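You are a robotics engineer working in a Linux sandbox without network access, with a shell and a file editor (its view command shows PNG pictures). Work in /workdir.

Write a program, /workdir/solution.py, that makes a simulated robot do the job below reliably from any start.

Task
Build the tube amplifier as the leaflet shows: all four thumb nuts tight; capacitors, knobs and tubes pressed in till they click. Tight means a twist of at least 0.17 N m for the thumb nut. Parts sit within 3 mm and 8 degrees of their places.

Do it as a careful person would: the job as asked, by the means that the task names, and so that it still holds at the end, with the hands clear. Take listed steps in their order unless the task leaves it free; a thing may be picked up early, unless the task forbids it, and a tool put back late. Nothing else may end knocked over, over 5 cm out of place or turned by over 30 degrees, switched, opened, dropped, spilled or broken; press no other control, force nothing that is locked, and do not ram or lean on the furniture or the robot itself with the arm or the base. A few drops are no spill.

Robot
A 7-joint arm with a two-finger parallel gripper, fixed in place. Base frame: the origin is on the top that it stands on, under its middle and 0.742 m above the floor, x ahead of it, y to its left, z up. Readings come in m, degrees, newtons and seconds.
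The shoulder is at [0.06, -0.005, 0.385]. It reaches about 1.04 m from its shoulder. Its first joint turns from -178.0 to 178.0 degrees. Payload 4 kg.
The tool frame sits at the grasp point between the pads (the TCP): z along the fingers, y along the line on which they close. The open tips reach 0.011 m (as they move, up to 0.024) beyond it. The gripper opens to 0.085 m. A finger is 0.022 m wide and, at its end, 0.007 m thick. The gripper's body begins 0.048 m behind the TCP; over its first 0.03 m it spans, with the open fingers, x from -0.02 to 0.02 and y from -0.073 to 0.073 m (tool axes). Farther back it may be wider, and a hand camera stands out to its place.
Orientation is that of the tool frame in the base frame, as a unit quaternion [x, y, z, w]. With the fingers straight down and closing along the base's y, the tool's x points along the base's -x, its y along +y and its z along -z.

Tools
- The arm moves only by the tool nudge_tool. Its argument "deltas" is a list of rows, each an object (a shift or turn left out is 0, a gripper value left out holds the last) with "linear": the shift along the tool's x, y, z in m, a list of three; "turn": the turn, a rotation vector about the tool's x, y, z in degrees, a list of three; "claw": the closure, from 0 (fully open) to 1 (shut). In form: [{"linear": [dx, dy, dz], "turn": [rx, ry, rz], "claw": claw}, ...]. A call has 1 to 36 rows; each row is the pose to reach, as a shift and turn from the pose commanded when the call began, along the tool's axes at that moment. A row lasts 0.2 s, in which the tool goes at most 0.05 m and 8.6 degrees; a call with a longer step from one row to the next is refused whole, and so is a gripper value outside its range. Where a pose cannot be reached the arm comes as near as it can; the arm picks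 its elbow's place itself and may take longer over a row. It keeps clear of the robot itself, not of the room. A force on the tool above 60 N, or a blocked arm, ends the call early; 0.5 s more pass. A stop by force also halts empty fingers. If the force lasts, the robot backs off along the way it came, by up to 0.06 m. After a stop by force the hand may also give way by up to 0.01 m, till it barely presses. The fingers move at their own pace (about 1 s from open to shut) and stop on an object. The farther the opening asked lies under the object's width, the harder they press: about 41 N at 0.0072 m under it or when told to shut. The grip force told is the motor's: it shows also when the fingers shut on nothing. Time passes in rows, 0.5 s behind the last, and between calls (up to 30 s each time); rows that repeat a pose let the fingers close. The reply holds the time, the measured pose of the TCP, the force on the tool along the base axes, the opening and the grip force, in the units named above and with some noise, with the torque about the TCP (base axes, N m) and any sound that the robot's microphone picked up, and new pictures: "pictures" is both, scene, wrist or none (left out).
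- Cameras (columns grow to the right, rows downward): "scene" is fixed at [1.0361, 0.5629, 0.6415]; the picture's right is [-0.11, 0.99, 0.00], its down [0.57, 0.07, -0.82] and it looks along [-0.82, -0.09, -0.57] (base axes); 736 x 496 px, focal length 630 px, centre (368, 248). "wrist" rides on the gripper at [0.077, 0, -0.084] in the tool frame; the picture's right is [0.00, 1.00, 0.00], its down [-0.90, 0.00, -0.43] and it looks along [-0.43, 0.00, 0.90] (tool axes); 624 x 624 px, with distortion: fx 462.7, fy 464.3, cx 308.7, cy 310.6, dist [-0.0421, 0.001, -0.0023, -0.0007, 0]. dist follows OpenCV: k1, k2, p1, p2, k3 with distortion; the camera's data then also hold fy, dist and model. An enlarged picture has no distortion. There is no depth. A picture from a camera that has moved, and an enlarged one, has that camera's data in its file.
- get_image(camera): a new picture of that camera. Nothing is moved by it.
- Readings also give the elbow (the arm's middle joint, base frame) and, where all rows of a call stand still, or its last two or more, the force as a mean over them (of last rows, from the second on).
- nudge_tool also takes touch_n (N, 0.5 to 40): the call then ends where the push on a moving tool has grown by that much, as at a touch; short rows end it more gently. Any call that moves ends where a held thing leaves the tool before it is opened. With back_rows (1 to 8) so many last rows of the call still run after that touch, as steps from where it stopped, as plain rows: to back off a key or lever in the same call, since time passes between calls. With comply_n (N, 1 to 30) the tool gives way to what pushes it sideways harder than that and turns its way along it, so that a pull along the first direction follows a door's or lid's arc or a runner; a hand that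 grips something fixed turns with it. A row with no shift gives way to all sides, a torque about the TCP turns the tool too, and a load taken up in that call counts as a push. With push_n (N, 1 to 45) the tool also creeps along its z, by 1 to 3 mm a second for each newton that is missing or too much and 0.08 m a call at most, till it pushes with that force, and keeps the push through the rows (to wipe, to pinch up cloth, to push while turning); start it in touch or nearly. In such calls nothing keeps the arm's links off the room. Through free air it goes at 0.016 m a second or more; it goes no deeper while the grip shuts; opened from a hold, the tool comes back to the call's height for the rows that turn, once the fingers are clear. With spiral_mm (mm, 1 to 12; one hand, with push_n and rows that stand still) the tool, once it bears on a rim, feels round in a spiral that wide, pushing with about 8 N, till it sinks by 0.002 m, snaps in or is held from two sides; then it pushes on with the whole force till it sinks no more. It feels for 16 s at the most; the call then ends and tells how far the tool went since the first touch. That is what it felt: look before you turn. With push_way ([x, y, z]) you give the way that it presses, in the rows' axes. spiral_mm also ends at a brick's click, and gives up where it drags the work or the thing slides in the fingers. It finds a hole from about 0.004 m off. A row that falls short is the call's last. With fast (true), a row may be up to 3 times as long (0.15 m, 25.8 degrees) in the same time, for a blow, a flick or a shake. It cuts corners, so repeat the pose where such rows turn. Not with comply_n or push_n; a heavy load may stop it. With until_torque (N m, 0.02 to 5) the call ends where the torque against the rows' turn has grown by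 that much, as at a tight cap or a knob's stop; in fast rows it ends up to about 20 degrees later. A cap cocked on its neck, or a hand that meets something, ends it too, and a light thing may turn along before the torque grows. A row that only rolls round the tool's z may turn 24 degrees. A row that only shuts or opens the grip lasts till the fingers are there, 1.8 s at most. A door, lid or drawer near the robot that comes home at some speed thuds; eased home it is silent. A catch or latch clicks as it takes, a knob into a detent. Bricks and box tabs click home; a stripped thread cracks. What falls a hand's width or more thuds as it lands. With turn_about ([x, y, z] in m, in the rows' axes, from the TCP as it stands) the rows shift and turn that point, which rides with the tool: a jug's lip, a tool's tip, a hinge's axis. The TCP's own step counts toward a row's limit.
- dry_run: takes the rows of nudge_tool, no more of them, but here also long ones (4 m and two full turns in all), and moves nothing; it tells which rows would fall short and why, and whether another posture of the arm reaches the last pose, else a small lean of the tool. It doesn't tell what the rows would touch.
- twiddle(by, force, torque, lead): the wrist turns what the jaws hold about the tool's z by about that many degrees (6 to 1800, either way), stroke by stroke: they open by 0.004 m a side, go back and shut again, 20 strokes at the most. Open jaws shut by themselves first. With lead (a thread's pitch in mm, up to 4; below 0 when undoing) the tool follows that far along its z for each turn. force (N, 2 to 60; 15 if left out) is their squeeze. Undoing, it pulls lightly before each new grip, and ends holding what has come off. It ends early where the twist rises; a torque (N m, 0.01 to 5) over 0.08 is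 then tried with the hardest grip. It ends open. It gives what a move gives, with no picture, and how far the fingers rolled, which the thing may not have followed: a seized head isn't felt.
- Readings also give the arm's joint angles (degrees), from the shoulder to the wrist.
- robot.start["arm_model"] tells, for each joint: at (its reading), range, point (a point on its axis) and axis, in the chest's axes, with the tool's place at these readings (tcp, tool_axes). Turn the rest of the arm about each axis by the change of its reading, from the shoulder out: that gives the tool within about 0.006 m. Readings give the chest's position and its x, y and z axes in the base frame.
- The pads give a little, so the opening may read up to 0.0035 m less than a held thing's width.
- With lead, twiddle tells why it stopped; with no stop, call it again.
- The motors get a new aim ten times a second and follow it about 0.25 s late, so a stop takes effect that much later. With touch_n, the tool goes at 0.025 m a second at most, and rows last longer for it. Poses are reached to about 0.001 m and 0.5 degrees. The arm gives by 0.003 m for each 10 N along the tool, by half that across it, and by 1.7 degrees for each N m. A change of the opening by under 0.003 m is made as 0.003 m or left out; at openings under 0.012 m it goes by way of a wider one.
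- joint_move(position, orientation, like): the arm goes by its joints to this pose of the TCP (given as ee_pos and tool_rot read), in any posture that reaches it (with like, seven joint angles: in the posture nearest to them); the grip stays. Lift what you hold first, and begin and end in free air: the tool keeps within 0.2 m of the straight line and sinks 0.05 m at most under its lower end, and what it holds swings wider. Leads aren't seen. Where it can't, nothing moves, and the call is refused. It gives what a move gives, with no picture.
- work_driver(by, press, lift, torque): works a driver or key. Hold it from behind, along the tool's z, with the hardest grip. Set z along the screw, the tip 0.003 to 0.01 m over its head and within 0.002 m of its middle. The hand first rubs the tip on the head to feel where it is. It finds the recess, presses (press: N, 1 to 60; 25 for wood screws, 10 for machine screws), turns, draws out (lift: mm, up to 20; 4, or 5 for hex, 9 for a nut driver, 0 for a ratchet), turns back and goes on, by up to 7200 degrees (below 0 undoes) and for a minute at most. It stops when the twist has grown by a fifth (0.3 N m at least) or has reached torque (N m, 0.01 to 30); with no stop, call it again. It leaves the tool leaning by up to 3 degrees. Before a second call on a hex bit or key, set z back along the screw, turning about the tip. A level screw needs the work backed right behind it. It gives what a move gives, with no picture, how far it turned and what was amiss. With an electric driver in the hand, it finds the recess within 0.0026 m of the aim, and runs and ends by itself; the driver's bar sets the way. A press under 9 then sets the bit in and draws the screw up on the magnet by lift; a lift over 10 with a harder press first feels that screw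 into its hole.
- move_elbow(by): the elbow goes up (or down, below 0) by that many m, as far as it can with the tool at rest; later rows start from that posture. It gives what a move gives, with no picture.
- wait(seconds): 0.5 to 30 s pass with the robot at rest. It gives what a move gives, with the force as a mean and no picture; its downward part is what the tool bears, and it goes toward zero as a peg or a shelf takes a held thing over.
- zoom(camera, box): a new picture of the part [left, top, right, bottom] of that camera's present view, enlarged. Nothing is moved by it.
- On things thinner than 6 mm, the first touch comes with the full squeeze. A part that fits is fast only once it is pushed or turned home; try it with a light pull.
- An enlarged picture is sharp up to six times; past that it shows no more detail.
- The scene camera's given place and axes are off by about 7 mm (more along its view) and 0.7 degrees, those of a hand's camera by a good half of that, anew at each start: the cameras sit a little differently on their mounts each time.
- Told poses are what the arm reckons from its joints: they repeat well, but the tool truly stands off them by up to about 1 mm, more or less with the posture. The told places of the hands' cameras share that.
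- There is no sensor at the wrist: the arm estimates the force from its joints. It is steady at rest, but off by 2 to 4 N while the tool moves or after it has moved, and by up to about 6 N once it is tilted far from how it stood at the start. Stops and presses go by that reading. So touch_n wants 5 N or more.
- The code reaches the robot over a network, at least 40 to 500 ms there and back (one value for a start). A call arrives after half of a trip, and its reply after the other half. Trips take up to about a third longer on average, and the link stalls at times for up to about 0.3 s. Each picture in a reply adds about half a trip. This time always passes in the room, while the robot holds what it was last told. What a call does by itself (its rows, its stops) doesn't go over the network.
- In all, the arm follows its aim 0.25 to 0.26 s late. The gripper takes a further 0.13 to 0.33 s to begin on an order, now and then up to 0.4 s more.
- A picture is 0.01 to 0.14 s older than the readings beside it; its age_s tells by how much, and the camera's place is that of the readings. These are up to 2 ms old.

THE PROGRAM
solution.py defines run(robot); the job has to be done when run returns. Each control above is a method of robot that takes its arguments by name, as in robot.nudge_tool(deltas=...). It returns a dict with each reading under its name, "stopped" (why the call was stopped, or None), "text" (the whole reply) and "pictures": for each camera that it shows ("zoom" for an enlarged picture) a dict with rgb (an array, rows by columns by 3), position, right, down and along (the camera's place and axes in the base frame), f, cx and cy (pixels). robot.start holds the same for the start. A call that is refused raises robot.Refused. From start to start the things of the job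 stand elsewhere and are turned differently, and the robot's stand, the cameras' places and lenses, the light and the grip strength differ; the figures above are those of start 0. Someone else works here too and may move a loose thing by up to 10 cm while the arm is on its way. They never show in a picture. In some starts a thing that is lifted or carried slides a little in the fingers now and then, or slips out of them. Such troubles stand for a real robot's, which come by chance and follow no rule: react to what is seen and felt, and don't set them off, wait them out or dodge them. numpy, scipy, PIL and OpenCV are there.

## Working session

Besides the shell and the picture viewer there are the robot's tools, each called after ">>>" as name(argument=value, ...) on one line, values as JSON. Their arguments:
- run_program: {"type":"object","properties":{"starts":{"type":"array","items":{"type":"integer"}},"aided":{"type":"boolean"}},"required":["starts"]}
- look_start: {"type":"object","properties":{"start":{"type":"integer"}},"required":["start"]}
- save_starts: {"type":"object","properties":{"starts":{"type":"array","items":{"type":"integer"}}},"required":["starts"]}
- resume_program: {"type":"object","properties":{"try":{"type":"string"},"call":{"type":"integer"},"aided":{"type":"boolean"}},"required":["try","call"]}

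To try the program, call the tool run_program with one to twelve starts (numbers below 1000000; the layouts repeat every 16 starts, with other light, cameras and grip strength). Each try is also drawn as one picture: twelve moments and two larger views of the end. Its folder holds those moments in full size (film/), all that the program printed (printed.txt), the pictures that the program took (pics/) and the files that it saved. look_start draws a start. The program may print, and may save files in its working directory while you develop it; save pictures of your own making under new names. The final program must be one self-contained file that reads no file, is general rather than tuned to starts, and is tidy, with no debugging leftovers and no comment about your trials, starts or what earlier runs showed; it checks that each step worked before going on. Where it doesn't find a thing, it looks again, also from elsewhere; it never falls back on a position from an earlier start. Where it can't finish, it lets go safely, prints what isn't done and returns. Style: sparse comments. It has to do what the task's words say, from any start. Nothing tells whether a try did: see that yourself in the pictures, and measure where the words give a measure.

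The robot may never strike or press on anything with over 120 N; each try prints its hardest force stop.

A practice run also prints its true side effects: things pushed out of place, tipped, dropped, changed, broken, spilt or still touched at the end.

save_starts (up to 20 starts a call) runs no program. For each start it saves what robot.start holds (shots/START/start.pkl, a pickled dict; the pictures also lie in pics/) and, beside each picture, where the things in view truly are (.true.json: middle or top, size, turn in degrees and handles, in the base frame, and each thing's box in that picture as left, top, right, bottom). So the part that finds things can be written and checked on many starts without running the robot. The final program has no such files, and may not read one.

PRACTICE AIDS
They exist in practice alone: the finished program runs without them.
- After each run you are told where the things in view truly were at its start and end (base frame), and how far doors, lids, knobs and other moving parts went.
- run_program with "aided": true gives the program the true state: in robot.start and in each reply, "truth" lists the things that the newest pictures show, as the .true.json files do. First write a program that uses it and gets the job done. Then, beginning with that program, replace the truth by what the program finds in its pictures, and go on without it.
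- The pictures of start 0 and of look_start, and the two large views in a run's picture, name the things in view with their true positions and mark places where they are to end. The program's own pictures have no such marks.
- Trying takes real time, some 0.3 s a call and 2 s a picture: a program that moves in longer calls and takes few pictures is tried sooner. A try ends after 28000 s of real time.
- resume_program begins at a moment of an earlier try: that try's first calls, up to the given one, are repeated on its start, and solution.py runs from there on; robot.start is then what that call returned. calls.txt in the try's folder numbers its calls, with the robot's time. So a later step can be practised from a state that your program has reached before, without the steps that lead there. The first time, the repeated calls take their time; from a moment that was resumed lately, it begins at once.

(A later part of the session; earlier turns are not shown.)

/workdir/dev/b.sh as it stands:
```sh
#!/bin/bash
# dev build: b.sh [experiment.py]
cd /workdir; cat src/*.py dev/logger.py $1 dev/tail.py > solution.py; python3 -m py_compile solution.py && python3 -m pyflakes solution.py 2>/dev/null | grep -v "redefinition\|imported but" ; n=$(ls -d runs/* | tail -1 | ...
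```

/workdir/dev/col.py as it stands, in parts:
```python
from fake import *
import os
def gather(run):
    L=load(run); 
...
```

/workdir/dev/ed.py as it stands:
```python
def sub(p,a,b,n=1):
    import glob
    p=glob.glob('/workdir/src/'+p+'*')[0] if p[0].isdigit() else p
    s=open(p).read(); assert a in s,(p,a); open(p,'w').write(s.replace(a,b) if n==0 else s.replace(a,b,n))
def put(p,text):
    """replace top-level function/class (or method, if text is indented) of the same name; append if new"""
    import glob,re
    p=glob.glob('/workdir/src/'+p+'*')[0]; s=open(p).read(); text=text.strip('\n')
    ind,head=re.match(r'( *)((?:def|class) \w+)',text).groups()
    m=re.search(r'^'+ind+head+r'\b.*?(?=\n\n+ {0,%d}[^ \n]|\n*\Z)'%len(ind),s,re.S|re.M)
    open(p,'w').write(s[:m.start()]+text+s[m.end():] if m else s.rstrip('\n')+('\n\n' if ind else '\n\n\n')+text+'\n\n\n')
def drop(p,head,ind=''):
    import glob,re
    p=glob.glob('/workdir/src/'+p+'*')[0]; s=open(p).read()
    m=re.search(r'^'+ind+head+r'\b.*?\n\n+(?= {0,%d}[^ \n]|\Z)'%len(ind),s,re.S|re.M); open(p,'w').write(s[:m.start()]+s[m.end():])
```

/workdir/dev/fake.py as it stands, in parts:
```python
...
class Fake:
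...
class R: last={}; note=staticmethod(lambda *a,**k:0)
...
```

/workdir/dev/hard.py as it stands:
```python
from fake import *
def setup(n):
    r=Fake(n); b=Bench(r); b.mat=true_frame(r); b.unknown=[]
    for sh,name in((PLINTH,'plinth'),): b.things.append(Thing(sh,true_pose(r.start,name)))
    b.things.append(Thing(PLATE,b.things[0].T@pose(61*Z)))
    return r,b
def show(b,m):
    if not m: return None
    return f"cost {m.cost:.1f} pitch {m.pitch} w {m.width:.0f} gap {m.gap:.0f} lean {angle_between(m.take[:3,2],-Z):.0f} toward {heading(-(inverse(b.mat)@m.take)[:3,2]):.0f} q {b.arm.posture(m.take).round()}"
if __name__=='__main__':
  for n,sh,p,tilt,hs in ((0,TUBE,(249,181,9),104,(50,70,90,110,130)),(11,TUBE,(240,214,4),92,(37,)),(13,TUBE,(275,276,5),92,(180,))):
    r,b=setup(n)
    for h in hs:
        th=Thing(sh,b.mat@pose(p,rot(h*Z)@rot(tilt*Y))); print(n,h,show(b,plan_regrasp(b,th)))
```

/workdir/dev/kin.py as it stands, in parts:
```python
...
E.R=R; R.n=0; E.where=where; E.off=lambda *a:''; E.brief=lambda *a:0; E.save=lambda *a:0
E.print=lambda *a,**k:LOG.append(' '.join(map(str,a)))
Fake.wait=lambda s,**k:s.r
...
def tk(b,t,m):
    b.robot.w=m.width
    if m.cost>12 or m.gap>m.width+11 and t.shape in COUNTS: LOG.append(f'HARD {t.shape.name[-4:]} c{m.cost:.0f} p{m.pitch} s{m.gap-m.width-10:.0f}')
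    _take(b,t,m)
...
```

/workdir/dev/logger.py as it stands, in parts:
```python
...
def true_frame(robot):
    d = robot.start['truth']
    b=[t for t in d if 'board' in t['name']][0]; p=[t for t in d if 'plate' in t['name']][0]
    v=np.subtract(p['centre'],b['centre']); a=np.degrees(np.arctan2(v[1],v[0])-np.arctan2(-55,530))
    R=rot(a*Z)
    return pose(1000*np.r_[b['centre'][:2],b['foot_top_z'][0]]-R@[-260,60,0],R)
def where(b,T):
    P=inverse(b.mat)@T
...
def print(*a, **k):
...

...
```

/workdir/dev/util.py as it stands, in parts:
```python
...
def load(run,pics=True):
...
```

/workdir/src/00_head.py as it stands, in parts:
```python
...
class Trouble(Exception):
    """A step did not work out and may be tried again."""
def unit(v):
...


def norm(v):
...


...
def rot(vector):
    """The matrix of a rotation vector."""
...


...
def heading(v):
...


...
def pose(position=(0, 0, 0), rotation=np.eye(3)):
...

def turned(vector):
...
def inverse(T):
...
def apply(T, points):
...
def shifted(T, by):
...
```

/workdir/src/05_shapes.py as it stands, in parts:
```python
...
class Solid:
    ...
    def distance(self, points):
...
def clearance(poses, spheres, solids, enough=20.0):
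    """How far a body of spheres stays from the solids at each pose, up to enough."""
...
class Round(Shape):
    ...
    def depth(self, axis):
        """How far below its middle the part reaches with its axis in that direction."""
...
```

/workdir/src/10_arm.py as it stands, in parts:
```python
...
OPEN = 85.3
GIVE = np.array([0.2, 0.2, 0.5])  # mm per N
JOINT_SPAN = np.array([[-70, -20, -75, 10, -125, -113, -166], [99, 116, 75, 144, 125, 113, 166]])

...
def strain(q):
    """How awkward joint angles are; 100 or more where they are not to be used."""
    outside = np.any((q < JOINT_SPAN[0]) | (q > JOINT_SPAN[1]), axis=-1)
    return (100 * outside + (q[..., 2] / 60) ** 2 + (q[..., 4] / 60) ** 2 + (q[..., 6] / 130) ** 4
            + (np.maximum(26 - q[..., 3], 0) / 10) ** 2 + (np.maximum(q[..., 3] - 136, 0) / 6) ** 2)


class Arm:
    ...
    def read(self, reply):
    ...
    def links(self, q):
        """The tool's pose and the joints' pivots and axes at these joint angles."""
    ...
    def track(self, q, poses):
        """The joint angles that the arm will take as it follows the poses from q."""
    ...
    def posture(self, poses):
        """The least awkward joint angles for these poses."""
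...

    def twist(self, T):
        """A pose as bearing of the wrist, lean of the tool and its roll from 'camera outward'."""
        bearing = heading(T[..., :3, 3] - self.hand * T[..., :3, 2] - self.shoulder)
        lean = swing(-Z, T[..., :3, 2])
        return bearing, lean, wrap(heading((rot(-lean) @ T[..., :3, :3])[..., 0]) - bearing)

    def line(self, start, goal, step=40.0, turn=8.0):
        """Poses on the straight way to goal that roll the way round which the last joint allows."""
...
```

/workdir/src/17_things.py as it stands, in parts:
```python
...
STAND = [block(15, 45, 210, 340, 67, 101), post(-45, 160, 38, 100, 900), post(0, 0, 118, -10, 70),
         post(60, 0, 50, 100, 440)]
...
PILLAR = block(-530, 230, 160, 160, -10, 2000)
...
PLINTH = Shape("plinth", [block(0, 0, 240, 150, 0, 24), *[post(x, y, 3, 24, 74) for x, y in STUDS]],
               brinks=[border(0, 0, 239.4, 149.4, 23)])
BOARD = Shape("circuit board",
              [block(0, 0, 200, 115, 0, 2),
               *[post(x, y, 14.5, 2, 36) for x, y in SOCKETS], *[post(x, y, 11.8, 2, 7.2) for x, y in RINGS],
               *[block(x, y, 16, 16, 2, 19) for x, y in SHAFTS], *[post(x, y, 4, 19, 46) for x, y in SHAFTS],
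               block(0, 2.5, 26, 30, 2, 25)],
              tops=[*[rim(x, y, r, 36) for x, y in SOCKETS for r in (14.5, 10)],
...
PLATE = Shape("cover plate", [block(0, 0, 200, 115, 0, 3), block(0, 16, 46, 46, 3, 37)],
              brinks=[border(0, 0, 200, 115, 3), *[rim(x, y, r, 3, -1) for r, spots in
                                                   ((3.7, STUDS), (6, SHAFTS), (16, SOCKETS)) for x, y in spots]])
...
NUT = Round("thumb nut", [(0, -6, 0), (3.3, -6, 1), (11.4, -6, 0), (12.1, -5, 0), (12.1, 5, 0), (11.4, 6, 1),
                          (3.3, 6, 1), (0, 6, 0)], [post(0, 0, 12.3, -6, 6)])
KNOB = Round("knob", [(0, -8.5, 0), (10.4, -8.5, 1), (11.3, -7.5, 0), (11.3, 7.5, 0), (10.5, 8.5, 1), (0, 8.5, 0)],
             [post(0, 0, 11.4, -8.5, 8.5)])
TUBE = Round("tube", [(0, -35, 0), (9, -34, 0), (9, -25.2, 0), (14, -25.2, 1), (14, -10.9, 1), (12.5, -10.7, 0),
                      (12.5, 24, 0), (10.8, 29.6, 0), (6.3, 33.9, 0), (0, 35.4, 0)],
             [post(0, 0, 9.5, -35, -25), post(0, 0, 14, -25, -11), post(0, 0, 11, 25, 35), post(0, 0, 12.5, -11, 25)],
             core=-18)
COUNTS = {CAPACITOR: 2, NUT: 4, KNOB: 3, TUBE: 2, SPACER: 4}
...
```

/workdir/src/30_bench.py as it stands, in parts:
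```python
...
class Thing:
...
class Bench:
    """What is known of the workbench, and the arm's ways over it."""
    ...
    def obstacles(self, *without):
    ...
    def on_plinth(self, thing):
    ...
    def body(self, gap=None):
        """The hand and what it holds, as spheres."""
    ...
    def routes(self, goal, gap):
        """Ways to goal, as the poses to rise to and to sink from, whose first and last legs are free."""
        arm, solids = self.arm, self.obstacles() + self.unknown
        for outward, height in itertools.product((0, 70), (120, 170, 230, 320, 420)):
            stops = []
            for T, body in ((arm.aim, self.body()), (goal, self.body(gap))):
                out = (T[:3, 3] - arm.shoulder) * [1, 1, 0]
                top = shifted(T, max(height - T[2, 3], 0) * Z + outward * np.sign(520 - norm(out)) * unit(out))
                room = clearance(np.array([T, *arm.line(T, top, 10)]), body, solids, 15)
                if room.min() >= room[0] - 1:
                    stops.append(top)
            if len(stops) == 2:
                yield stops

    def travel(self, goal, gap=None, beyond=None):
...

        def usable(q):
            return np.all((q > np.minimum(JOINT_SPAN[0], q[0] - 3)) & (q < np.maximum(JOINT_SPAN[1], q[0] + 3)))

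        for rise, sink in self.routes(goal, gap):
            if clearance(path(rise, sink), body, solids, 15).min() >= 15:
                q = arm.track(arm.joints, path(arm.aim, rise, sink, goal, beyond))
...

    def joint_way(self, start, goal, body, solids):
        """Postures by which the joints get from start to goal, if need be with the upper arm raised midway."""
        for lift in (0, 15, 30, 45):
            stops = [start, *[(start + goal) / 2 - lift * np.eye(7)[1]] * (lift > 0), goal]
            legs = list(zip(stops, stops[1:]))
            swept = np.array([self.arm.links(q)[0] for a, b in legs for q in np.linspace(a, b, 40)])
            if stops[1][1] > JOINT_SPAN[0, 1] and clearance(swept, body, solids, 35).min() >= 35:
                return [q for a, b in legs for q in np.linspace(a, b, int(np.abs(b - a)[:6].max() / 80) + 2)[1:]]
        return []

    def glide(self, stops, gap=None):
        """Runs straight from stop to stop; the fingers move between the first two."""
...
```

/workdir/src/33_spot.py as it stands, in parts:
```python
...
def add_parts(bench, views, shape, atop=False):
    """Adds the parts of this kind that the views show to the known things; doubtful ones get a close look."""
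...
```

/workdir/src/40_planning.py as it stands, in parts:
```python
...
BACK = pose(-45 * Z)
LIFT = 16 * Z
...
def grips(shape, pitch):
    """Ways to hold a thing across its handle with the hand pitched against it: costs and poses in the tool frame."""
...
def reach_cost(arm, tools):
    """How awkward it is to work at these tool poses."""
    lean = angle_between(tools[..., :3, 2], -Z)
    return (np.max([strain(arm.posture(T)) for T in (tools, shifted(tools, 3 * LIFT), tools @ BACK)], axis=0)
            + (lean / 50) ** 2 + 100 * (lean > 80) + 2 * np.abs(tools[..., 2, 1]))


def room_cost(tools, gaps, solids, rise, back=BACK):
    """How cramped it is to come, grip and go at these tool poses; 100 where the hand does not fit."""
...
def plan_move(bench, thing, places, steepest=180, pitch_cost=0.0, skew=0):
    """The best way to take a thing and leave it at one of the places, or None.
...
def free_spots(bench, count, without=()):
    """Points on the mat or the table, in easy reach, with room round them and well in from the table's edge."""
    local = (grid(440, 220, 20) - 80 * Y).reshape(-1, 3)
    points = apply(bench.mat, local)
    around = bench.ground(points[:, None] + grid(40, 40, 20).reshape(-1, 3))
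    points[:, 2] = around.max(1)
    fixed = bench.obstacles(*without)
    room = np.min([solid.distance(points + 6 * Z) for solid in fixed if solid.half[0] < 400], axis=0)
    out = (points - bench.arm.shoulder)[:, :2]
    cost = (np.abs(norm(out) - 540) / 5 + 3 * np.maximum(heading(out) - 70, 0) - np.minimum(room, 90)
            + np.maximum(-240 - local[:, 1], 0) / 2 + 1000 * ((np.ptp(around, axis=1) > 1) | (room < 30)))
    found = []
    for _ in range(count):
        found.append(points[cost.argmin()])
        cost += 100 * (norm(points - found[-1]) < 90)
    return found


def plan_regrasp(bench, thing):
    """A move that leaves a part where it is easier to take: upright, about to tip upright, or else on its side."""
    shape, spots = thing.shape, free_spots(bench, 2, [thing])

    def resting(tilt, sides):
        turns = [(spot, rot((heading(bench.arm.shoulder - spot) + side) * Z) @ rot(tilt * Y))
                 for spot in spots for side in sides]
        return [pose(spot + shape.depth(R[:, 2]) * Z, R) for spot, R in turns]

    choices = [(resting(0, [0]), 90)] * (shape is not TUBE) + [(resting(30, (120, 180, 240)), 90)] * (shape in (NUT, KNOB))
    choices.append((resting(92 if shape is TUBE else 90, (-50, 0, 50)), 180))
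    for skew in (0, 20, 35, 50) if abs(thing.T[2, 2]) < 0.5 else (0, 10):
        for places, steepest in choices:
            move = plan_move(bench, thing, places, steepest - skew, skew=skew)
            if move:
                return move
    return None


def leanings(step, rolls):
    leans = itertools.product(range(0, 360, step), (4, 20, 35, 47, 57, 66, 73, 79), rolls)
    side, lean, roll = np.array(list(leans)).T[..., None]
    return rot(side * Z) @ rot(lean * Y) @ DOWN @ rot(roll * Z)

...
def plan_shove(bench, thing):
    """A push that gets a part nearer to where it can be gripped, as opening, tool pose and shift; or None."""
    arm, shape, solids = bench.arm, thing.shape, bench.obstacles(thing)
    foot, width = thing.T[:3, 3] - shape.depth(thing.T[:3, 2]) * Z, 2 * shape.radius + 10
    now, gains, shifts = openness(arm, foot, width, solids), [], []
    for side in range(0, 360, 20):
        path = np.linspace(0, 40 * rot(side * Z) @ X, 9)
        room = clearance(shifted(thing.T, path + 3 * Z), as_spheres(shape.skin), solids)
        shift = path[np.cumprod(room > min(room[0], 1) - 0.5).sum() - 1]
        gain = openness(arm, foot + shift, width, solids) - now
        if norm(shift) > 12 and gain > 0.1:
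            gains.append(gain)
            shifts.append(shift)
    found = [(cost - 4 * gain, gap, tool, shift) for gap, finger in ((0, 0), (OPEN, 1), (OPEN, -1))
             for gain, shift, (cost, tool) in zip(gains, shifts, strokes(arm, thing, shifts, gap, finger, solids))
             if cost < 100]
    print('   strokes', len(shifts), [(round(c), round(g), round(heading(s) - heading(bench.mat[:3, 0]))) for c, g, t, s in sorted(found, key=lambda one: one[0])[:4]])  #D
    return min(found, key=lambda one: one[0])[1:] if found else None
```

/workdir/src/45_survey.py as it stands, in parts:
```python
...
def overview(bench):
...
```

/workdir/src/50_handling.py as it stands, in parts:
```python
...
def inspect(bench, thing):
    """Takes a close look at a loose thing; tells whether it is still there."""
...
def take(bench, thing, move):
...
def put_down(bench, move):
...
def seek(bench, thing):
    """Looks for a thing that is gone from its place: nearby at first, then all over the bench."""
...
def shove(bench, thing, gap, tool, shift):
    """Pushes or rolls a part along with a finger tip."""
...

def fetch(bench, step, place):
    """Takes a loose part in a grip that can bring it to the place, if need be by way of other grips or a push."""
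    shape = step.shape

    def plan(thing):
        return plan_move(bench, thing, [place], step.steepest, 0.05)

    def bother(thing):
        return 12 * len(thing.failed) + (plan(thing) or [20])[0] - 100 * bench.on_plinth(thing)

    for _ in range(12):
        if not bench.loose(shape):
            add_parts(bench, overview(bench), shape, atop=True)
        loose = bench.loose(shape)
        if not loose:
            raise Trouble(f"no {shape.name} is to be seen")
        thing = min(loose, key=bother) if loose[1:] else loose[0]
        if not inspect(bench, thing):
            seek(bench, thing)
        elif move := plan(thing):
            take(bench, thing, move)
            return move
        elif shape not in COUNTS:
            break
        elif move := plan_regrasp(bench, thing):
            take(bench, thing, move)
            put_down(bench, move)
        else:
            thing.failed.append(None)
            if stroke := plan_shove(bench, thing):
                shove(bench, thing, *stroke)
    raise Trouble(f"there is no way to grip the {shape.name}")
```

```bash
cd /workdir; export OMP_NUM_THREADS=1; (timeout 500 python3 dev/kin.py 1 5 > dev/o1.txt 2>&1 &) ; python3 dev/hard.py; timeout 450 python3 dev/kin.py 5 8; cat dev/o1.txt
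```

```text
0 50 cost 8.3 pitch 135 w 25 gap 35 lean 32 toward -117 q [74. 90. -0. 17. -22. 47. -155.]
0 70 cost 5.8 pitch 135 w 25 gap 35 lean 32 toward -123 q [75. 87. -0. 24. -19. 41. -127.]
0 90 cost 5.1 pitch 135 w 25 gap 35 lean 35 toward -115 q [73. 87. -0. 26. -30. 41. -92.]
0 110 cost 4.4 pitch 105 w 25 gap 35 lean 29 toward -154 q [83. 87. -0. 22. 10. 43. -109.]
0 130 cost 4.5 pitch 105 w 25 gap 35 lean 29 toward -134 q [79. 86. 0. 26. -7. 40. -75.]
11 37 None
13 180 None
5 (5, 5) left 0 puts 3 push 0 jm 2 aside 2 0.44 36s 
6 (6, 6) left 15 ['[-280. 100. 9.] t90 h-157.2'] puts 3 push 0 jm 3 aside 0 0.5 19s NOWAY [35. 42. -22. 109. 7. 25. 13.] -> [85. 82. -29. 118. -75. -93. -9.] z 136 53 | capacitor: there is no free way | NOWAY [66. 30. -13. 130. 43. 18. 29.] -> [93. 74. -17. 120. -77. -74. -11.] z 152 57 | NOWAY [54. 39. -5. 107. 4. 32. -9.] -> [85. 82. -29. 118. -75. -93. -9.] z 143 53 | HARD itor c12 p35 s0 | NOWAY [66. 30. -13. 130. 43. 19. 29.] -> [93. 74. -17. 120. -77. -74. -11.] z 152 57 | HARD itor c14 p30 s0 | NOWAY [54. 39. -6. 107. 5. 32. -9.] -> [85. 82. -29. 118. -75. -93. -9.] z 143 53 | HARD itor c14 p35 s0 | NOWAY [66. 30. -14. 130. 44. 19. 29.] -> [93. 74. -17. 120. -77. -74. -11.] z 152 57
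7 (7, 7) left 0 puts 4 push 0 jm 2 aside 0 0.5 53s NOWAY [19. 49. 20. 88. -19. 41. 15.] -> [2. 96. 53. 101. 50. -113. -23.] z 134 40 | tube: there is no free way | NOWAY [6. 37. 21. 120. -55. 21. -8.] -> [-68. 93. -54. 103. 3. 7. 103.] z 137 45
```

```bash
cd /workdir; export OMP_NUM_THREADS=1; cat > dev/why.py <<'EOF'
from fake import *
S={x.name:x for x in (PLINTH,BOARD,PLATE,*COUNTS)}
for seed in sys.argv[1:]:
    mat,th,held,grip,q,aim,gap,k,J=pickle.load(open(f'dev/noway{seed}.pkl','rb'))
    b=Bench(Fake(int(J))); b.mat=mat; b.unknown=[]; b.things=[Thing(S[n],T) for n,T in th]; b.held=b.things[held] if held else None; b.grip=grip
    arm=b.arm; arm.joints=q; arm.aim=arm.pose=aim; arm.gap=gap; goal,beyond=k['goal'],k['beyond']; ideal=arm.posture(beyond)
    print(seed,'held',b.held and b.held.shape.name,'goal',where(b,beyond),'z axis',(inverse(mat)@beyond)[:3,2],'ideal',ideal.round(),'shoulder',apply(inverse(mat),arm.shoulder))
    path=lambda *s:np.concatenate([arm.line(a,c,12,4) for a,c in zip(s,s[1:])])
    for rise,sink in b.routes(goal,k['gap']):
        up,down=arm.track(arm.joints,path(arm.aim,rise)),arm.track(ideal,path(beyond,goal,sink))
        print('  ',sink[2,3].round(),down[-1].round(),down.min(0).round(),down.max(0).round(),len(b.joint_way(up[-1],down[-1],b.body(),b.obstacles())))
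EOF
python3 dev/why.py 6 7 15; cat dev/o1.txt
```

```text
6 held None goal [-297.6 92.6 24.4] t125 h22.8 z axis [0.76 0.32 -0.57] ideal [93. 74. -17. 120. -77. -74. -11.] shoulder [-409.56 -317.29 378.]
 120.0 [96. 61. -23. 125. -88. -75. -4.] [94. 61. -23. 120. -88. -75. -11.] [97. 73. -18. 125. -78. -74. -4.] 0
 170.0 [94. 53. -26. 127. -93. -75. 2.] [94. 53. -26. 120. -93. -75. -11.] [97. 73. -18. 127. -78. -74. 2.] 0
 230.0 [92. 43. -29. 127. -99. -76. 12.] [92. 43. -29. 120. -99. -76. -11.] [97. 73. -18. 127. -78. -74. 12.] 0
 320.0 [88. 29. -33. 124. -108. -77. 29.] [88. 29. -33. 120. -108. -77. -11.] [97. 73. -18. 127. -78. -74. 29.] 0
 420.0 [84. 16. -36. 116. -116. -81. 49.] [84. 16. -36. 116. -116. -81. -11.] [97. 73. -18. 127. -78. -74. 49.] 0
7 held None goal [193.1 -231.6 16.1] t123 h59.2 z axis [0.43 0.72 -0.54] ideal [-68. 93. -54. 103. 3. 7. 103.] shoulder [-332.9 -306.56 380.6]
 120.0 [-74. 81. -57. 110. 0. 11. 99.] [-74. 81. -57. 103. 0. 7. 99.] [-69. 93. -54. 110. 4. 11. 104.] 2
 170.0 [-74. 74. -60. 111. -3. 14. 96.] [-74. 74. -60. 103. -3. 7. 96.] [-69. 93. -54. 111. 4. 14. 104.] 2
 230.0 [-76. 66. -64. 112. -6. 18. 92.] [-76. 66. -64. 103. -6. 7. 92.] [-69. 93. -54. 112. 4. 18. 104.] 2
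 320.0 [-78. 55. -69. 109. -10. 27. 86.] [-78. 55. -69. 103. -10. 7. 86.] [-69. 93. -54. 112. 4. 27. 104.] 2
 420.0 [-82. 45. -75. 102. -14. 39. 79.] [-82. 45. -75. 102. -14. 7. 79.] [-69. 93. -54. 112. 4. 39. 104.] 2
 120.0 [-66. 81. -57. 97. -1. 17. 97.] [-73. 81. -57. 97. -1. 7. 97.] [-66. 93. -54. 105. 4. 17. 104.] 2
 170.0 [-66. 75. -59. 99. -4. 19. 94.] [-73. 75. -59. 99. -4. 7. 94.] [-66. 93. -54. 105. 4. 19. 104.] 2
 230.0 [-67. 68. -61. 99. -6. 23. 90.] [-73. 68. -61. 99. -6. 7. 90.] [-67. 93. -54. 105. 4. 23. 104.] 2
 320.0 [-69. 57. -65. 97. -10. 31. 84.] [-73. 57. -65. 97. -10. 7. 84.] [-69. 93. -54. 106. 4. 31. 104.] 2
 420.0 [-70. 48. -68. 90. -13. 42. 77.] [-73. 48. -68. 90. -13. 7. 77.] [-69. 93. -54. 107. 4. 42. 104.] 2
15 held None goal [-259.1 72.9 23.1] t120 h20.4 z axis [0.81 0.3 -0.5] ideal [85. 82. -29. 117. -74. -93. -8.] shoulder [-388.1 -335.12 378.8]
 120.0 [87. 71. -38. 123. -85. -96. -6.] [86. 71. -38. 117. -85. -96. -10.] [89. 82. -30. 123. -75. -93. -6.] 0
 170.0 [86. 64. -41. 125. -89. -96. -2.] [86. 64. -41. 117. -89. -96. -10.] [89. 82. -30. 125. -75. -93. -2.] 0
 230.0 [83. 55. -46. 126. -95. -97. 6.] [83. 55. -46. 117. -95. -97. -10.] [89. 82. -30. 126. -75. -93. 6.] 0
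 320.0 [78. 41. -53. 124. -102. -97. 20.] [78. 41. -53. 117. -102. -97. -10.] [89. 82. -30. 126. -75. -93. 20.] 0
 420.0 [71. 27. -60. 117. -107. -98. 39.] [71. 27. -60. 117. -107. -98. -10.] [89. 82. -30. 126. -75. -93. 39.] 0
 120.0 [84. 70. -36. 113. -81. -92. 7.] [84. 70. -36. 113. -81. -95. -10.] [89. 82. -30. 118. -75. -92. 7.] 0
 170.0 [82. 63. -39. 115. -85. -93. 11.] [82. 63. -39. 115. -85. -95. -10.] [89. 82. -30. 118. -75. -93. 11.] 0
 230.0 [80. 55. -43. 116. -89. -93. 18.] [80. 55. -43. 116. -89. -95. -10.] [89. 82. -30. 119. -75. -93. 18.] 0
 320.0 [76. 43. -49. 114. -95. -94. 30.] [76. 43. -49. 114. -95. -95. -10.] [89. 82. -30. 121. -75. -93. 30.] 0
 420.0 [71. 32. -54. 107. -101. -96. 46.] [71. 32. -54. 107. -101. -96. -10.] [89. 82. -30. 122. -75. -93. 46.] 0
```

```bash
cd /workdir; export OMP_NUM_THREADS=1; cat >> dev/why.py <<'EOF'
        sw=np.array([arm.links(q)[0] for q in np.linspace(up[-1],down[-1],40)])
        print('      ',[(i,int(c.argmin()),c.min().round()) for i,s in enumerate(b.obstacles()) for c in [clearance(sw,b.body(),[s],35)] if c.min()<35])
EOF
python3 dev/why.py 6 15 | grep "^ \[" ; cat dev/o1.txt; cat start0/pics/000_scene.json | head -5; python3 -c "
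import pickle;s=pickle.load(open('shots/0/start.pkl','rb'));print(s['arm_model']['range'])"
```

```text
 [(8, 22, np.float64(-68.0))]
 [(8, 22, np.float64(-75.0))]
 [(8, 23, np.float64(-83.0))]
 [(8, 25, np.float64(-88.0))]
 [(8, 16, np.float64(-89.0))]
 [(4, 24, np.float64(35.0)), (5, 24, np.float64(26.0)), (6, 14, np.float64(22.0))]
 [(6, 14, np.float64(31.0)), (8, 26, np.float64(33.0))]
 [(8, 26, np.float64(18.0))]
 [(8, 27, np.float64(-3.0))]
 [(8, 29, np.float64(-13.0))]
 [(6, 16, np.float64(-17.0)), (8, 31, np.float64(1.0)), (9, 12, np.float64(-8.0))]
 [(6, 14, np.float64(-11.0)), (8, 31, np.float64(-2.0)), (9, 12, np.float64(16.0))]
 [(6, 12, np.float64(-8.0)), (8, 31, np.float64(-9.0)), (9, 10, np.float64(7.0))]
 [(6, 11, np.float64(21.0)), (8, 32, np.float64(-18.0))]
 [(8, 30, np.float64(-22.0))]
{"position": [1.0361, 0.5629, 0.6415], "right": [-0.114, 0.9935, 0.0], "down": [0.5664, 0.065, -0.8216], "along": [-0.8162, -0.0937, -0.5701], "f": 630.2, "cx": 368.0, "cy": 248.0, "age_s": 0.1}[[-175.0, 175.0], [-126.0, 126.0], [-175.0, 175.0], [2.0, 145.0], [-175.0, 175.0], [-117.0, 117.0], [-175.0, 175.0]]
```

```bash
cd /workdir; export OMP_NUM_THREADS=1; cat > dev/t.py <<'EOF'
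from fake import *
for n in range(16):
    r=Fake(n); M=true_frame(r); s=apply(inverse(M),r.a.shoulder)
    print(n,s.round(),heading(M[:3,0]).round(),PILLAR.distance(s).round(),heading(apply(M,[-450,150,0])-r.a.shoulder).round(),end=' | ')
EOF
python3 dev/t.py; echo; cat dev/o1.txt
```

```text
0 [-441. -350. 378.] 42.0 501.0 133.0 | 1 [-446. -323. 385.] 0.0 473.0 91.0 | 2 [-401. -298. 380.] -3.0 450.0 93.0 | 3 [-420. -348. 376.] 10.0 499.0 104.0 | 4 [-366. -296. 383.] -13.0 454.0 88.0 | 5 [-439. -347. 383.] 12.0 497.0 103.0 | 6 [-410. -317. 378.] -5.0 469.0 90.0 | 7 [-333. -307. 381.] -12.0 471.0 93.0 | 8 [-402. -292. 377.] 2.0 445.0 98.0 | 9 [-421. -353. 376.] 34.0 504.0 127.0 | 10 [-421. -368. 385.] 32.0 519.0 125.0 | 11 [-431. -327. 382.] 32.0 477.0 124.0 | 12 [-418. -311. 378.] 9.0 462.0 103.0 | 13 [-437. -337. 383.] 13.0 487.0 105.0 | 14 [-366. -351. 379.] 12.0 508.0 112.0 | 15 [-388. -335. 379.] -3.0 489.0 95.0 | 
```

```bash
cd /workdir; export OMP_NUM_THREADS=1; pkill -f dev/kin.py; cat > dev/e.py <<'EOF'
exec(open('dev/ed.py').read())
sub('10','''JOINT_SPAN = np.array([[-70, -20, -75, 10, -125, -113, -166], [99, 116, 75, 144, 125, 113, 166]])''',
'''JOINT_SPAN = np.array([[-55, -20, -70, 10, -120, -113, -166], [99, 116, 70, 144, 120, 113, 166]])
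PASSING_SPAN = JOINT_SPAN + [[-25, -10, -20, 0, -25, 0, 0], [0, 0, 20, 0, 25, 0, 0]]''')
sub('30','''        def usable(q):
            return np.all((q > np.minimum(JOINT_SPAN[0], q[0] - 3)) & (q < np.maximum(JOINT_SPAN[1], q[0] + 3)))
''','''        def usable(q):
            elbows = arm.shoulder + arm.upper * (rot(q[:, :1] * Z) @ rot(q[:, 1:2] * Y))[..., 2]
            return (np.all((q > np.minimum(PASSING_SPAN[0], q[0] - 3)) & (q < np.maximum(PASSING_SPAN[1], q[0] + 3)))
                    and all(solid.distance(elbows).min() > 65 for solid in solids if solid not in STAND))
''')
put('30','''
    def joint_way(self, start, goal, body, solids):
        """Postures by which the joints get from start to goal, if need be with the arm drawn up midway."""
        detours = itertools.product((0, -25, 25), (-15, -30, -45), [0], (0, -25, -50), [0], [0], [0])
        for middle in [[], *([(start + goal) / 2 + detour] for detour in sorted(detours, key=norm))]:
            legs = list(zip([start, *middle], [*middle, goal]))
            swept = np.array([self.arm.links(q)[0] for a, b in legs for q in np.linspace(a, b, 40)])
            if all(strain(q) < 100 for q in middle) and clearance(swept, body, solids, 35).min() >= 35:
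                return [q for a, b in legs for q in np.linspace(a, b, int(np.abs(b - a)[:6].max() / 80) + 2)[1:]]
        return []
''')
put('40','''
def plan_regrasp(bench, thing):
    """A move that leaves a part where it is easier to take: upright, about to tip upright, or else on its side."""
    arm, shape, spots = bench.arm, thing.shape, free_spots(bench, 5, [thing])

    def resting(tilt, sides, count):
        turns = [(spot, rot((heading(arm.shoulder - spot) + side) * Z) @ rot(tilt * Y))
                 for spot in spots[:count] for side in sides]
        return np.array([pose(spot + shape.depth(R[:, 2]) * Z, R) for spot, R in turns])

    lying = resting(92 if shape is TUBE else 90, range(-100, 101, 25), 5)
    costs, held = grips(shape, 55)
    tools = lying @ turned(np.array([[[90]], [[-90]]]) * Z) @ inverse(held[costs.argmin()])
    tools = np.where(tools[0, :, 2:3, 2:3] < 0, tools[0], tools[1])
    later = reach_cost(arm, tools) + room_cost(shifted(tools, LIFT), [OPEN], bench.obstacles(thing), LIFT)
    choices = [(resting(0, [0], 3), 90)] * (shape is not TUBE)
    choices += [(resting(30, (120, 180, 240), 2), 90)] * (shape in (NUT, KNOB)) + [(lying[np.argsort(later)[:8]], 180)]
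    for skew in (0, 20, 35, 50) if abs(thing.T[2, 2]) < 0.5 else (0, 10):
        for places, steepest in choices:
            if move := plan_move(bench, thing, places, steepest - skew, skew=skew):
                return move
    return None
''')
sub('50','''        else:
            thing.failed.append(None)
            if stroke := plan_shove(bench, thing):
                shove(bench, thing, *stroke)
''','''        else:
            thing.failed.append(None)
            shove(bench, thing, *plan_shove(bench, thing))
''')
sub('40','''    return min(found, key=lambda one: one[0])[1:] if found else None''','''    if not found:
        raise Trouble(f"the hand does not get at the {shape.name}")
    return min(found, key=lambda one: one[0])[1:]''')
sub('40','as opening, tool pose and shift; or None.','as opening, tool pose and shift.')
sub('dev/kin.py',"E.print=lambda *a,**k:LOG.append(' '.join(map(str,a)))","import os\nE.print=lambda *a,**k:(LOG.append(' '.join(map(str,a))),os.environ.get('V') and (print(LOG[-1]),sys.stdout.flush()))")
EOF
python3 dev/e.py; (V=1 timeout 280 python3 dev/kin.py 1 2 > dev/o1.txt 2>&1 &) ; timeout 280 python3 dev/kin.py 6 8;  timeout 100 python3 dev/kin.py 15 16; grep -v "^ lag\|^ grip\|^ mark\|^ seat\|^gap" dev/o1.txt | tail -30 | cut -c1-200
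```

```text
6 (6, 6) left 0 puts 4 push 0 jm 3 aside 0 0.5 42s 
7 (7, 7) left 0 puts 4 push 0 jm 3 aside 0 0.5 47s 
15 (15, 15) left 0 puts 4 push 0 jm 0 aside 0 0.5 38s 
 strokes 10 [(-14, 85, -160), (-12, 0, -160), (-11, 85, -140), (-11, 85, -160)]
PUSH thumb nut 85 False None [-37.6 -13.7 0.] [-37.6 -13.7 0.] 0
inspect thumb nut 1.0 [380.6 -183. -3.] t0 h-99.1
up 1.0 
 take -35 5.7 1.0 [0. 0.]
 put [0. -0. -0.] [180. -240. -3.] t0 h-82.5
inspect thumb nut 1.0 [180. -240. -3.] t0 h-82.5
up 1.0 
 take 0 1.9 1.0 [0. 0.]
== knob (45, -36) t 528.153139994265
inspect knob 1.0 [74.5 -202.8 -0.5] t0 h137.9
up 2 
 take 0 1.4 1.0 [0. 0.]
== knob (0, -36) t 560.3531399942651
inspect knob 1.0 [13.1 -195.6 -0.5] t0 h-45.6
up 2 
 take 0 1.4 1.0 [0. 0.]
== knob (-45, -36) t 593.3531399942651
inspect knob 1.0 [-70.6 -155.4 9.] t0 h38.6
up 2 
 take 0 1.4 1.0 [0. 0.]
== tube (55, 16) t 625.1531399942652
inspect tube 1.0 [255.4 115.2 38.] t0 h-26.5
up 1 
 take -20 1.9 1.0 [0. 0.]
== tube (-55, 16) t 657.9531399942654
inspect tube 1.0 [43.6 136.7 14.] t92 h-155.9
up 1 
 take 55 5.7 1.0 [0. 0.]
1 (1, 1) left 0 puts 3 push 1 jm 2 aside 0 0.5 49s 
```

```bash
cd /workdir; export OMP_NUM_THREADS=1; (timeout 570 python3 dev/kin.py 16 30 > dev/o1.txt 2>&1 &) ; timeout 170 python3 dev/kin.py 2 5 | cut -c1-330;  timeout 400 python3 dev/kin.py 30 40 | cut -c1-330; cat dev/o1.txt | cut -c1-330
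```

```text
2 (2, 2) left 0 puts 3 push 0 jm 1 aside 0 0.5 43s 
3 (3, 3) left 0 puts 3 push 0 jm 2 aside 0 0.5 35s 
4 (4, 4) left 15 ['[120. -280. -0.] t90 h-178.1'] puts 2 push 0 jm 2 aside 0 0.5 16s NOWAY [17. 34. 16. 130. -33. 3. -79.] -> [-11. 89. -0. 136. 0. -105. 0.] z 133 39 | capacitor: there is no free way | NOWAY [-10. 49. -2. 86. -4. 44. -23.] -> [-11. 89. -0. 136. 0. -105. 0.] z 134 39 | HARD itor c13 p30 s0 | HARD itor c15 p30 s0
30 (1, 3) left 0 puts 3 push 0 jm 3 aside 0 0.5 37s 
31 (8, 14) left 0 puts 3 push 1 jm 3 aside 0 0.5 60s 
32 (14, 2) left 0 puts 3 push 0 jm 3 aside 0 0.5 47s 
33 (14, 7) left 0 puts 5 push 1 jm 2 aside 0 0.5 67s 
34 (1, 0) left 0 puts 6 push 0 jm 3 aside 1 0.44 61s HARD itor c3 p90 s35 | NOWAY [96. 23. -4. 135. -18. 22. -53.] -> [93. 37. -31. 118. 21. 45. 89.] z 176 158 | NOWAY [76. 84. 21. 132. -5. -93. -27.] -> [84. 73. -0. 40. -1. 97. -2.] z 38 160 | tube: there is no free way
35 (1, 5) left 0 puts 5 push 0 jm 3 aside 1 0.44 47s HARD itor c6 p105 s35
36 (6, 2) left 0 puts 3 push 0 jm 4 aside 0 0.5 44s 
16 (8, 9) left 1 ['[356.1 281. 4.6] t92 h139.3'] puts 3 push 0 jm 1 aside 0 0.5 159s tube: the hand does not get at the tube
17 (11, 13) left 1 ['[246.5 194.6 4.6] t92 h149.6'] puts 4 push 1 jm 2 aside 0 0.5 150s HARD itor c6 p90 s50 | tube: the hand does not get at the tube
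18 (14, 6) left 0 puts 3 push 1 jm 2 aside 0 0.5 50s 
19 (9, 6) left 0 puts 5 push 0 jm 2 aside 0 0.5 52s HARD acer c8 p90 s35
20 (14, 4) left 0 puts 3 push 0 jm 2 aside 0 0.5 43s 
```

```bash
cd /workdir; export OMP_NUM_THREADS=1; python3 dev/why.py 4 34 | cut -c1-170 | awk 'NR<8 || /held/ || NR>22' | head -24; V=1 timeout 100 python3 dev/kin.py 4 5 | grep -v "^ lag\|^ grip\|^ mark\|^ seat\|^gap" | head -16 | cut -c1-150
```

```text
4 held None goal [99.6 -280.7 14.1] t120 h1.9 z axis [0.87 0.03 -0.5] ideal [-11. 89. -0. 136. 0. -105. 0.] shoulder [-366.42 -296.15 382.7]
 120.0 [-11. 80. 0. 154. 0. -114. 0.] [-11. 80. 0. 138. 0. -116. -0.] [-11. 92. 0. 154. 0. -108. 0.] 2
 [(4, 21, np.float64(-25.0)), (37, 27, np.float64(22.0)), (39, 20, np.float64(15.0)), (40, 14, np.float64(-1.0)), (52, 22, np.float64(25.0)), (53, 25, np.float64(33.0))]
 170.0 [-11. 69. -0. 159. 0. -108. 0.] [-11. 69. -0. 138. 0. -116. -0.] [-11. 92. 0. 159. 0. -108. 0.] 2
 [(4, 19, np.float64(18.0)), (39, 19, np.float64(26.0)), (40, 16, np.float64(26.0))]
 230.0 [-12. 51. -0. 161. 0. -92. 1.] [-12. 51. -0. 138. 0. -116. -0.] [-11. 92. 0. 161. 0. -92. 1.] 2
 []
34 held tube goal [-45.6 13.8 107.8] t150 h-140.4 z axis [-0.39 -0.32 -0.87] ideal [84. 73. -0. 40. -1. 97. -2.] shoulder [-441.48 -350.46 377.6]
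 160.0 [84. 70. -0. 39. -1. 101. -2.] [84. 70. -0. 39. -1. 98. -2.] [84. 72. 0. 40. -1. 101. -2.] 0
 [(4, 20, np.float64(-33.0)), (5, 19, np.float64(-28.0)), (15, 22, np.float64(-32.0)), (17, 30, np.float64(2.0)), (18, 23, np.float64(-12.0)), (20, 25, np.float64(-22.0))
 170.0 [84. 69. -0. 39. -1. 102. -2.] [84. 69. -0. 39. -1. 98. -2.] [84. 72. 0. 40. -1. 102. -2.] 0
 [(4, 22, np.float64(-29.0)), (5, 18, np.float64(-23.0)), (15, 22, np.float64(-20.0)), (17, 29, np.float64(28.0)), (18, 24, np.float64(-8.0)), (20, 19, np.float64(-9.0)),
 230.0 [84. 66. -0. 35. -1. 109. -2.] [84. 66. -0. 35. -1. 98. -2.] [84. 72. 0. 40. -1. 109. -2.] 4
 [(4, 21, np.float64(23.0)), (5, 21, np.float64(14.0)), (15, 23, np.float64(-3.0)), (18, 24, np.float64(-4.0)), (20, 27, np.float64(-1.0)), (21, 31, np.float64(4.0)), (25
 320.0 [84. 64. 0. 22. -1. 124. -3.] [84. 64. -0. 22. -1. 98. -3.] [84. 72. 0. 40. -1. 124. -2.] 3
 []
 420.0 [83. 73. 4. -15. -6. 153. -4.] [83. 43. -0. -15. -6. 98. -4.] [86. 73. 4. 49. -1. 153. 1.] 3
 []
 160.0 [84. 59. -1. 65. -1. 86. -2.] [84. 59. -1. 39. -1. 86. -2.] [84. 72. 0. 65. -1. 101. -2.] 0
 [(4, 14, np.float64(-33.0)), (5, 20, np.float64(-35.0)), (15, 25, np.float64(-28.0)), (16, 33, np.float64(28.0)), (18, 26, np.float64(11.0)), (19, 34, np.float64(-1.0)),
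 170.0 [84. 58. -1. 64. -1. 88. -2.] [84. 58. -1. 39. -1. 88. -2.] [84. 72. 0. 64. -1. 101. -2.] 0
 [(4, 18, np.float64(-29.0)), (5, 21, np.float64(-27.0)), (15, 25, np.float64(-19.0)), (18, 26, np.float64(5.0)), (19, 37, np.float64(-2.0)), (20, 27, np.float64(-8.0)), 
 230.0 [84. 54. -1. 62. -1. 94. -2.] [84. 54. -1. 39. -1. 94. -2.] [84. 72. 0. 62. -1. 101. -2.] 4
 [(4, 21, np.float64(-1.0)), (5, 21, np.float64(-8.0)), (15, 29, np.float64(6.0)), (19, 34, np.float64(31.0)), (20, 30, np.float64(13.0)), (26, 31, np.float64(18.0)), (27
== circuit board (0, 0) t 0.0
 take 0 0.5 1.0 [0. 0.]
== capacitor (21, 43) t 42.00000000000001
inspect capacitor 1.0 [-71.3 128.1 9.] t90 h-11.2
up 2 
 take -60 6.6 1.0 [0. 0.]
 JOINTS 4 [-23. 85. 12. 131. 35. -96. 11.]
 put [0. 0. -0.] [120. -280. 2.] t0 h-68.1
 JOINTS 2 [-20. 37. -0. 112. -5. 29. -23.]
inspect capacitor 1.0 [120. -280. 2.] t0 h-68.1
up 2 
 take 0 1.5 1.0 [0. 0.]
== capacitor (-21, 43) t 126.90749125779628
inspect capacitor 1.0 [101.2 121.8 9.] t90 h-106.2
up 2 
 take 90 1.0 1.0 [0. 0.]
```

```bash
cd /workdir; export OMP_NUM_THREADS=1; pkill -f dev/kin.py; cat > dev/e.py <<'EOF'
exec(open('dev/ed.py').read())
sub('10','''    def twist(self, T):''','''    def raised(self, T, height, sideways):
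        """T lifted to at least that height, and drawn sideways toward the middle of the arm's reach."""
        out = (T[..., :3, 3] - self.hand * T[..., :3, 2] - self.shoulder) * [1, 1, 0]
        aside = sideways * np.sign(480 - norm(out))[..., None] * unit(out)
        return shifted(T, np.maximum(height - T[..., 2:3, 3], 0) * Z + aside)

    def twist(self, T):''')
sub('10','(np.maximum(q[..., 3] - 136, 0) / 6) ** 2','(np.maximum(q[..., 3] - 130, 0) / 8) ** 2')
sub('30','''                out = (T[:3, 3] - arm.shoulder) * [1, 1, 0]
                top = shifted(T, max(height - T[2, 3], 0) * Z + outward * np.sign(520 - norm(out)) * unit(out))
''','''                top = arm.raised(T, height, sideways)
''')
sub('30','for outward, height in','for sideways, height in')
sub('40','''    return (np.max([strain(arm.posture(T)) for T in (tools, shifted(tools, 3 * LIFT), tools @ BACK)], axis=0)
''','''    stops = (tools, shifted(tools, 3 * LIFT), tools @ BACK, arm.raised(tools @ BACK, 200, 50))
    return (np.max([strain(arm.posture(T)) for T in stops], axis=0)
''')
sub('40','np.abs(norm(out) - 540) / 5','np.abs(norm(out) - 600) / 4')
put('50','''
def fetch(bench, step, place):
    """Takes a loose part in a grip that can bring it to the place, if need be by way of other grips or a push."""
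    shape = step.shape

    def plan(thing):
        return plan_move(bench, thing, [place], step.steepest, 0.05)

    def bother(thing):
        return 12 * len(thing.failed) + (plan(thing) or [20])[0] - 100 * bench.on_plinth(thing)

    for turn in range(12):
        if not bench.loose(shape):
            add_parts(bench, overview(bench), shape, atop=True)
        loose = bench.loose(shape)
        if not loose:
            raise Trouble(f"no {shape.name} is to be seen")
        thing = min(loose, key=bother) if loose[1:] else loose[0]
        if not inspect(bench, thing):
            seek(bench, thing)
            continue
        direct, detour = plan(thing), None
        if shape in COUNTS and (not direct or direct.cost > 9 + 2 * turn):
            detour = plan_regrasp(bench, thing)
        if direct and (not detour or direct.cost < detour.cost + 5):
            take(bench, thing, direct)
            return direct
        if detour:
            take(bench, thing, detour)
            put_down(bench, detour)
        elif shape in COUNTS:
            thing.failed.append(None)
            shove(bench, thing, *plan_shove(bench, thing))
        else:
            break
    raise Trouble(f"there is no way to grip the {shape.name}")
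''')
sub('dev/kin.py',"m.cost>12","m.cost>9")
EOF
python3 dev/e.py; (timeout 570 python3 dev/kin.py 1 9 > dev/o1.txt 2>&1 &) ; timeout 500 python3 dev/kin.py 9 16| cut -c1-330; timeout 70 python3 dev/kin.py 34 35| cut -c1-330; cat dev/o1.txt | cut -c1-330
```

```text
9 (9, 9) left 0 puts 5 push 0 jm 3 aside 0 0.5 51s HARD itor c10 p35 s0 | HARD acer c11 p45 s0
10 (10, 10) left 0 puts 4 push 0 jm 3 aside 1 0.44 46s HARD acer c11 p-45 s0
11 (11, 11) left 0 puts 6 push 2 jm 3 aside 0 0.5 76s HARD itor c10 p55 s0 | HARD tube c11 p135 s20
12 (12, 12) left 0 puts 5 push 0 jm 2 aside 0 0.5 44s HARD itor c9 p35 s0 | HARD itor c10 p35 s0
13 (13, 13) left 0 puts 2 push 3 jm 2 aside 0 0.5 111s HARD tube c11 p60 s0
14 (14, 14) left 0 puts 3 push 0 jm 2 aside 0 0.5 38s 
15 (15, 15) left 0 puts 4 push 0 jm 2 aside 0 0.5 43s 
34 (1, 0) left 0 puts 6 push 0 jm 2 aside 1 0.44 51s HARD itor c3 p90 s35
1 (1, 1) left 0 puts 4 push 1 jm 1 aside 0 0.5 57s 
2 (2, 2) left 0 puts 3 push 0 jm 1 aside 0 0.5 49s 
3 (3, 3) left 0 puts 4 push 0 jm 3 aside 0 0.5 39s HARD itor c10 p30 s0 | HARD acer c11 p-45 s0
4 (4, 4) left 0 puts 4 push 0 jm 1 aside 0 0.5 48s 
5 (5, 5) left 0 puts 3 push 0 jm 1 aside 1 0.44 35s 
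6 (6, 6) left 0 puts 4 push 0 jm 3 aside 0 0.5 46s HARD knob c11 p30 s-0
7 (7, 7) left 0 puts 4 push 0 jm 2 aside 0 0.5 44s HARD itor c10 p-75 s0
8 (8, 8) left 0 puts 5 push 0 jm 2 aside 0 0.5 41s HARD tube c9 p90 s0
```

```bash
cd /workdir; export OMP_NUM_THREADS=1; (timeout 500 python3 dev/surv.py '023_start6[49]' > dev/o1.txt 2>&1 &) ; timeout 500 python3 dev/surv.py '023_start68' '023_start73'; sleep 10; cat dev/o1.txt; dev/b.sh
```

```text
Traceback (most recent call last):
  File "/workdir/dev/surv.py", line 21, in <module>
    env.add_parts=add; survey(b,0); E=inverse(M)@b.mat
                       ~~~~~~^^^^^
  File "ALL", line 1428, in survey
  File "ALL", line 1413, in find_things
  File "/workdir/dev/surv.py", line 16, in add
    F=[match_near(b,views,sh,p,12-sh.core) for p in blobs(b,views,sh)[:COUNTS[sh]+7]]; s=''
                                                    ~~~~~^^^^^^^^^^^^
TypeError: blobs() missing 1 required positional argument: 'atop'Traceback (most recent call last):
  File "/workdir/dev/surv.py", line 21, in <module>
    env.add_parts=add; survey(b,0); E=inverse(M)@b.mat
                       ~~~~~~^^^^^
  File "ALL", line 1428, in survey
  File "ALL", line 1413, in find_things
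  File "/workdir/dev/surv.py", line 16, in add
    F=[match_near(b,views,sh,p,12-sh.core) for p in blobs(b,views,sh)[:COUNTS[sh]+7]]; s=''
                                                    ~~~~~^^^^^^^^^^^^
TypeError: blobs() missing 1 required positional argument: 'atop'
```

```bash
cd /workdir; export OMP_NUM_THREADS=1; sed -i 's/blobs(b,views,sh)/blobs(b,views,sh,False)/' dev/surv.py; (timeout 500 python3 dev/surv.py '023_start6[4679]' > dev/o1.txt 2>&1 &) ; timeout 500 python3 dev/surv.py '023_start68' '023_start7?'; sleep 10; cat dev/o1.txt
```

```text
023_start68 [-1.1 -0.3] 0.03 [0.7, 1.1, 1.0] itor:0/64,1/46 x0 nut:0/76,1/76,2/76,3/82 x35 knob:0/73,1/74,2/78 x32 tube:2/53,3/49 x23 acer:2/68,4/61,5/78,6/77 x53
023_start70 [-0.5 -0.2] 0.07 [0.4, 0.2, 0.2] itor:0/55,1/47 x0 nut:0/76,1/78,2/79,3/77 x54 knob:0/76,1/77,2/66 x36 tube:0/59,2/45,3/56 x39 acer:0/64,2/65,5/70,6/72 x36
023_start71 [0.1 0.5] 0.05 [1.4, 0.7, 0.8] itor:0/56,1/67 x0 nut:0/77,1/75,2/76,3/77 x42 knob:0/78,1/63,2/79 x35 tube:2/52,3/35 x38 acer:0/61,1/73,2/72,3/79 x37
023_start73 [0.5 0.6] 0.04 [0.9, 0.1, 0.4] itor:0/54,1/48 x0 nut:0/77,1/78,2/78,3/76 x32 knob:0/76,1/77,2/77,6/50 x34 tube:1/57,2/50,3/57 x29 acer:0/41,2/65,3/73,4/63 x27
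023_start64 [0.8 0.3] 0.05 [0.6, 0.8, 1.0] itor:0/60,1/59 x0 nut:0/77,1/73,3/77,4/69 x29 knob:0/77,1/79,2/77,3/47 x39 tube:2/53,3/48 x25 acer:0/68,1/73,2/82,3/81 x34
023_start66 [-0.1 -0.2] -0.01 [0.5, 0.3, 0.7] itor:0/57,1/58 x0 nut:0/74,1/79,2/80,3/74 x33 knob:0/78,1/77,2/79 x36 tube:1/62,2/53,3/62 x44 acer:0/75,1/73,2/70,3/79 x16
023_start67 [-0.8 0.2] 0.07 [0.8, 0.3, 0.3] itor:0/59,1/56 x0 nut:0/78,1/78,2/71,3/76 x0 knob:0/71,1/70,2/77 x21 tube:1/50,2/47,4/51 x34 acer:0/49,1/66,2/65,3/78 x0
023_start69 [0.9 1.] 0.11 [1.0, 0.1, 2.4] itor:0/38,1/58 x0 nut:0/76,1/59,2/56,3/66 x28 knob:0/58,1/58,2/62 x43 tube:3/35 x58 acer:0/55,1/71,3/74,4/62 x44
```

```bash
cd /workdir; export OMP_NUM_THREADS=1; grep "^S" runs/023_start69/out.txt | grep "tube\|plate"; cat dev/moves.py | head -20; python3 dev/moves.py '023_start69' tube | cut -c1-400
```

```text
S cover plate 0.19 [499. 452.2 -0.] t0 h87.9
S tube 0.38 0.46 [257.4 110.8 38.2] t0 h-11.9
S tube 0.35 0.15 [-461.5 -119.2 23.9] t60 h166.8
S tube 0.27 0.48 [95.9 102.5 12.4] t92 h172.5
# list changes of true places (aided logs)
from env import *
for run in sorted(glob.glob('runs/'+sys.argv[1])):
    L=load(run,False); last={}; M=inverse(notes(L,'state')[0][1]['mat'])
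    for e in L:
        for t in e[3].get('truth') or []:
            if not any(k in t['name'] for k in sys.argv[2:]): continue
            c=apply(M,1000*np.array(t['centre'])); old=last.setdefault(t['name'],[])
            if all(norm(c-o)>1.9 for o in old):
                if e[0]: print(run[5:],e[0],t['name'],c.round(),t['tilt'],t['yaw'])
                old.append(c)
023_start69 128 amplifier tube [94. 100. 14.] 92 -97.0
```

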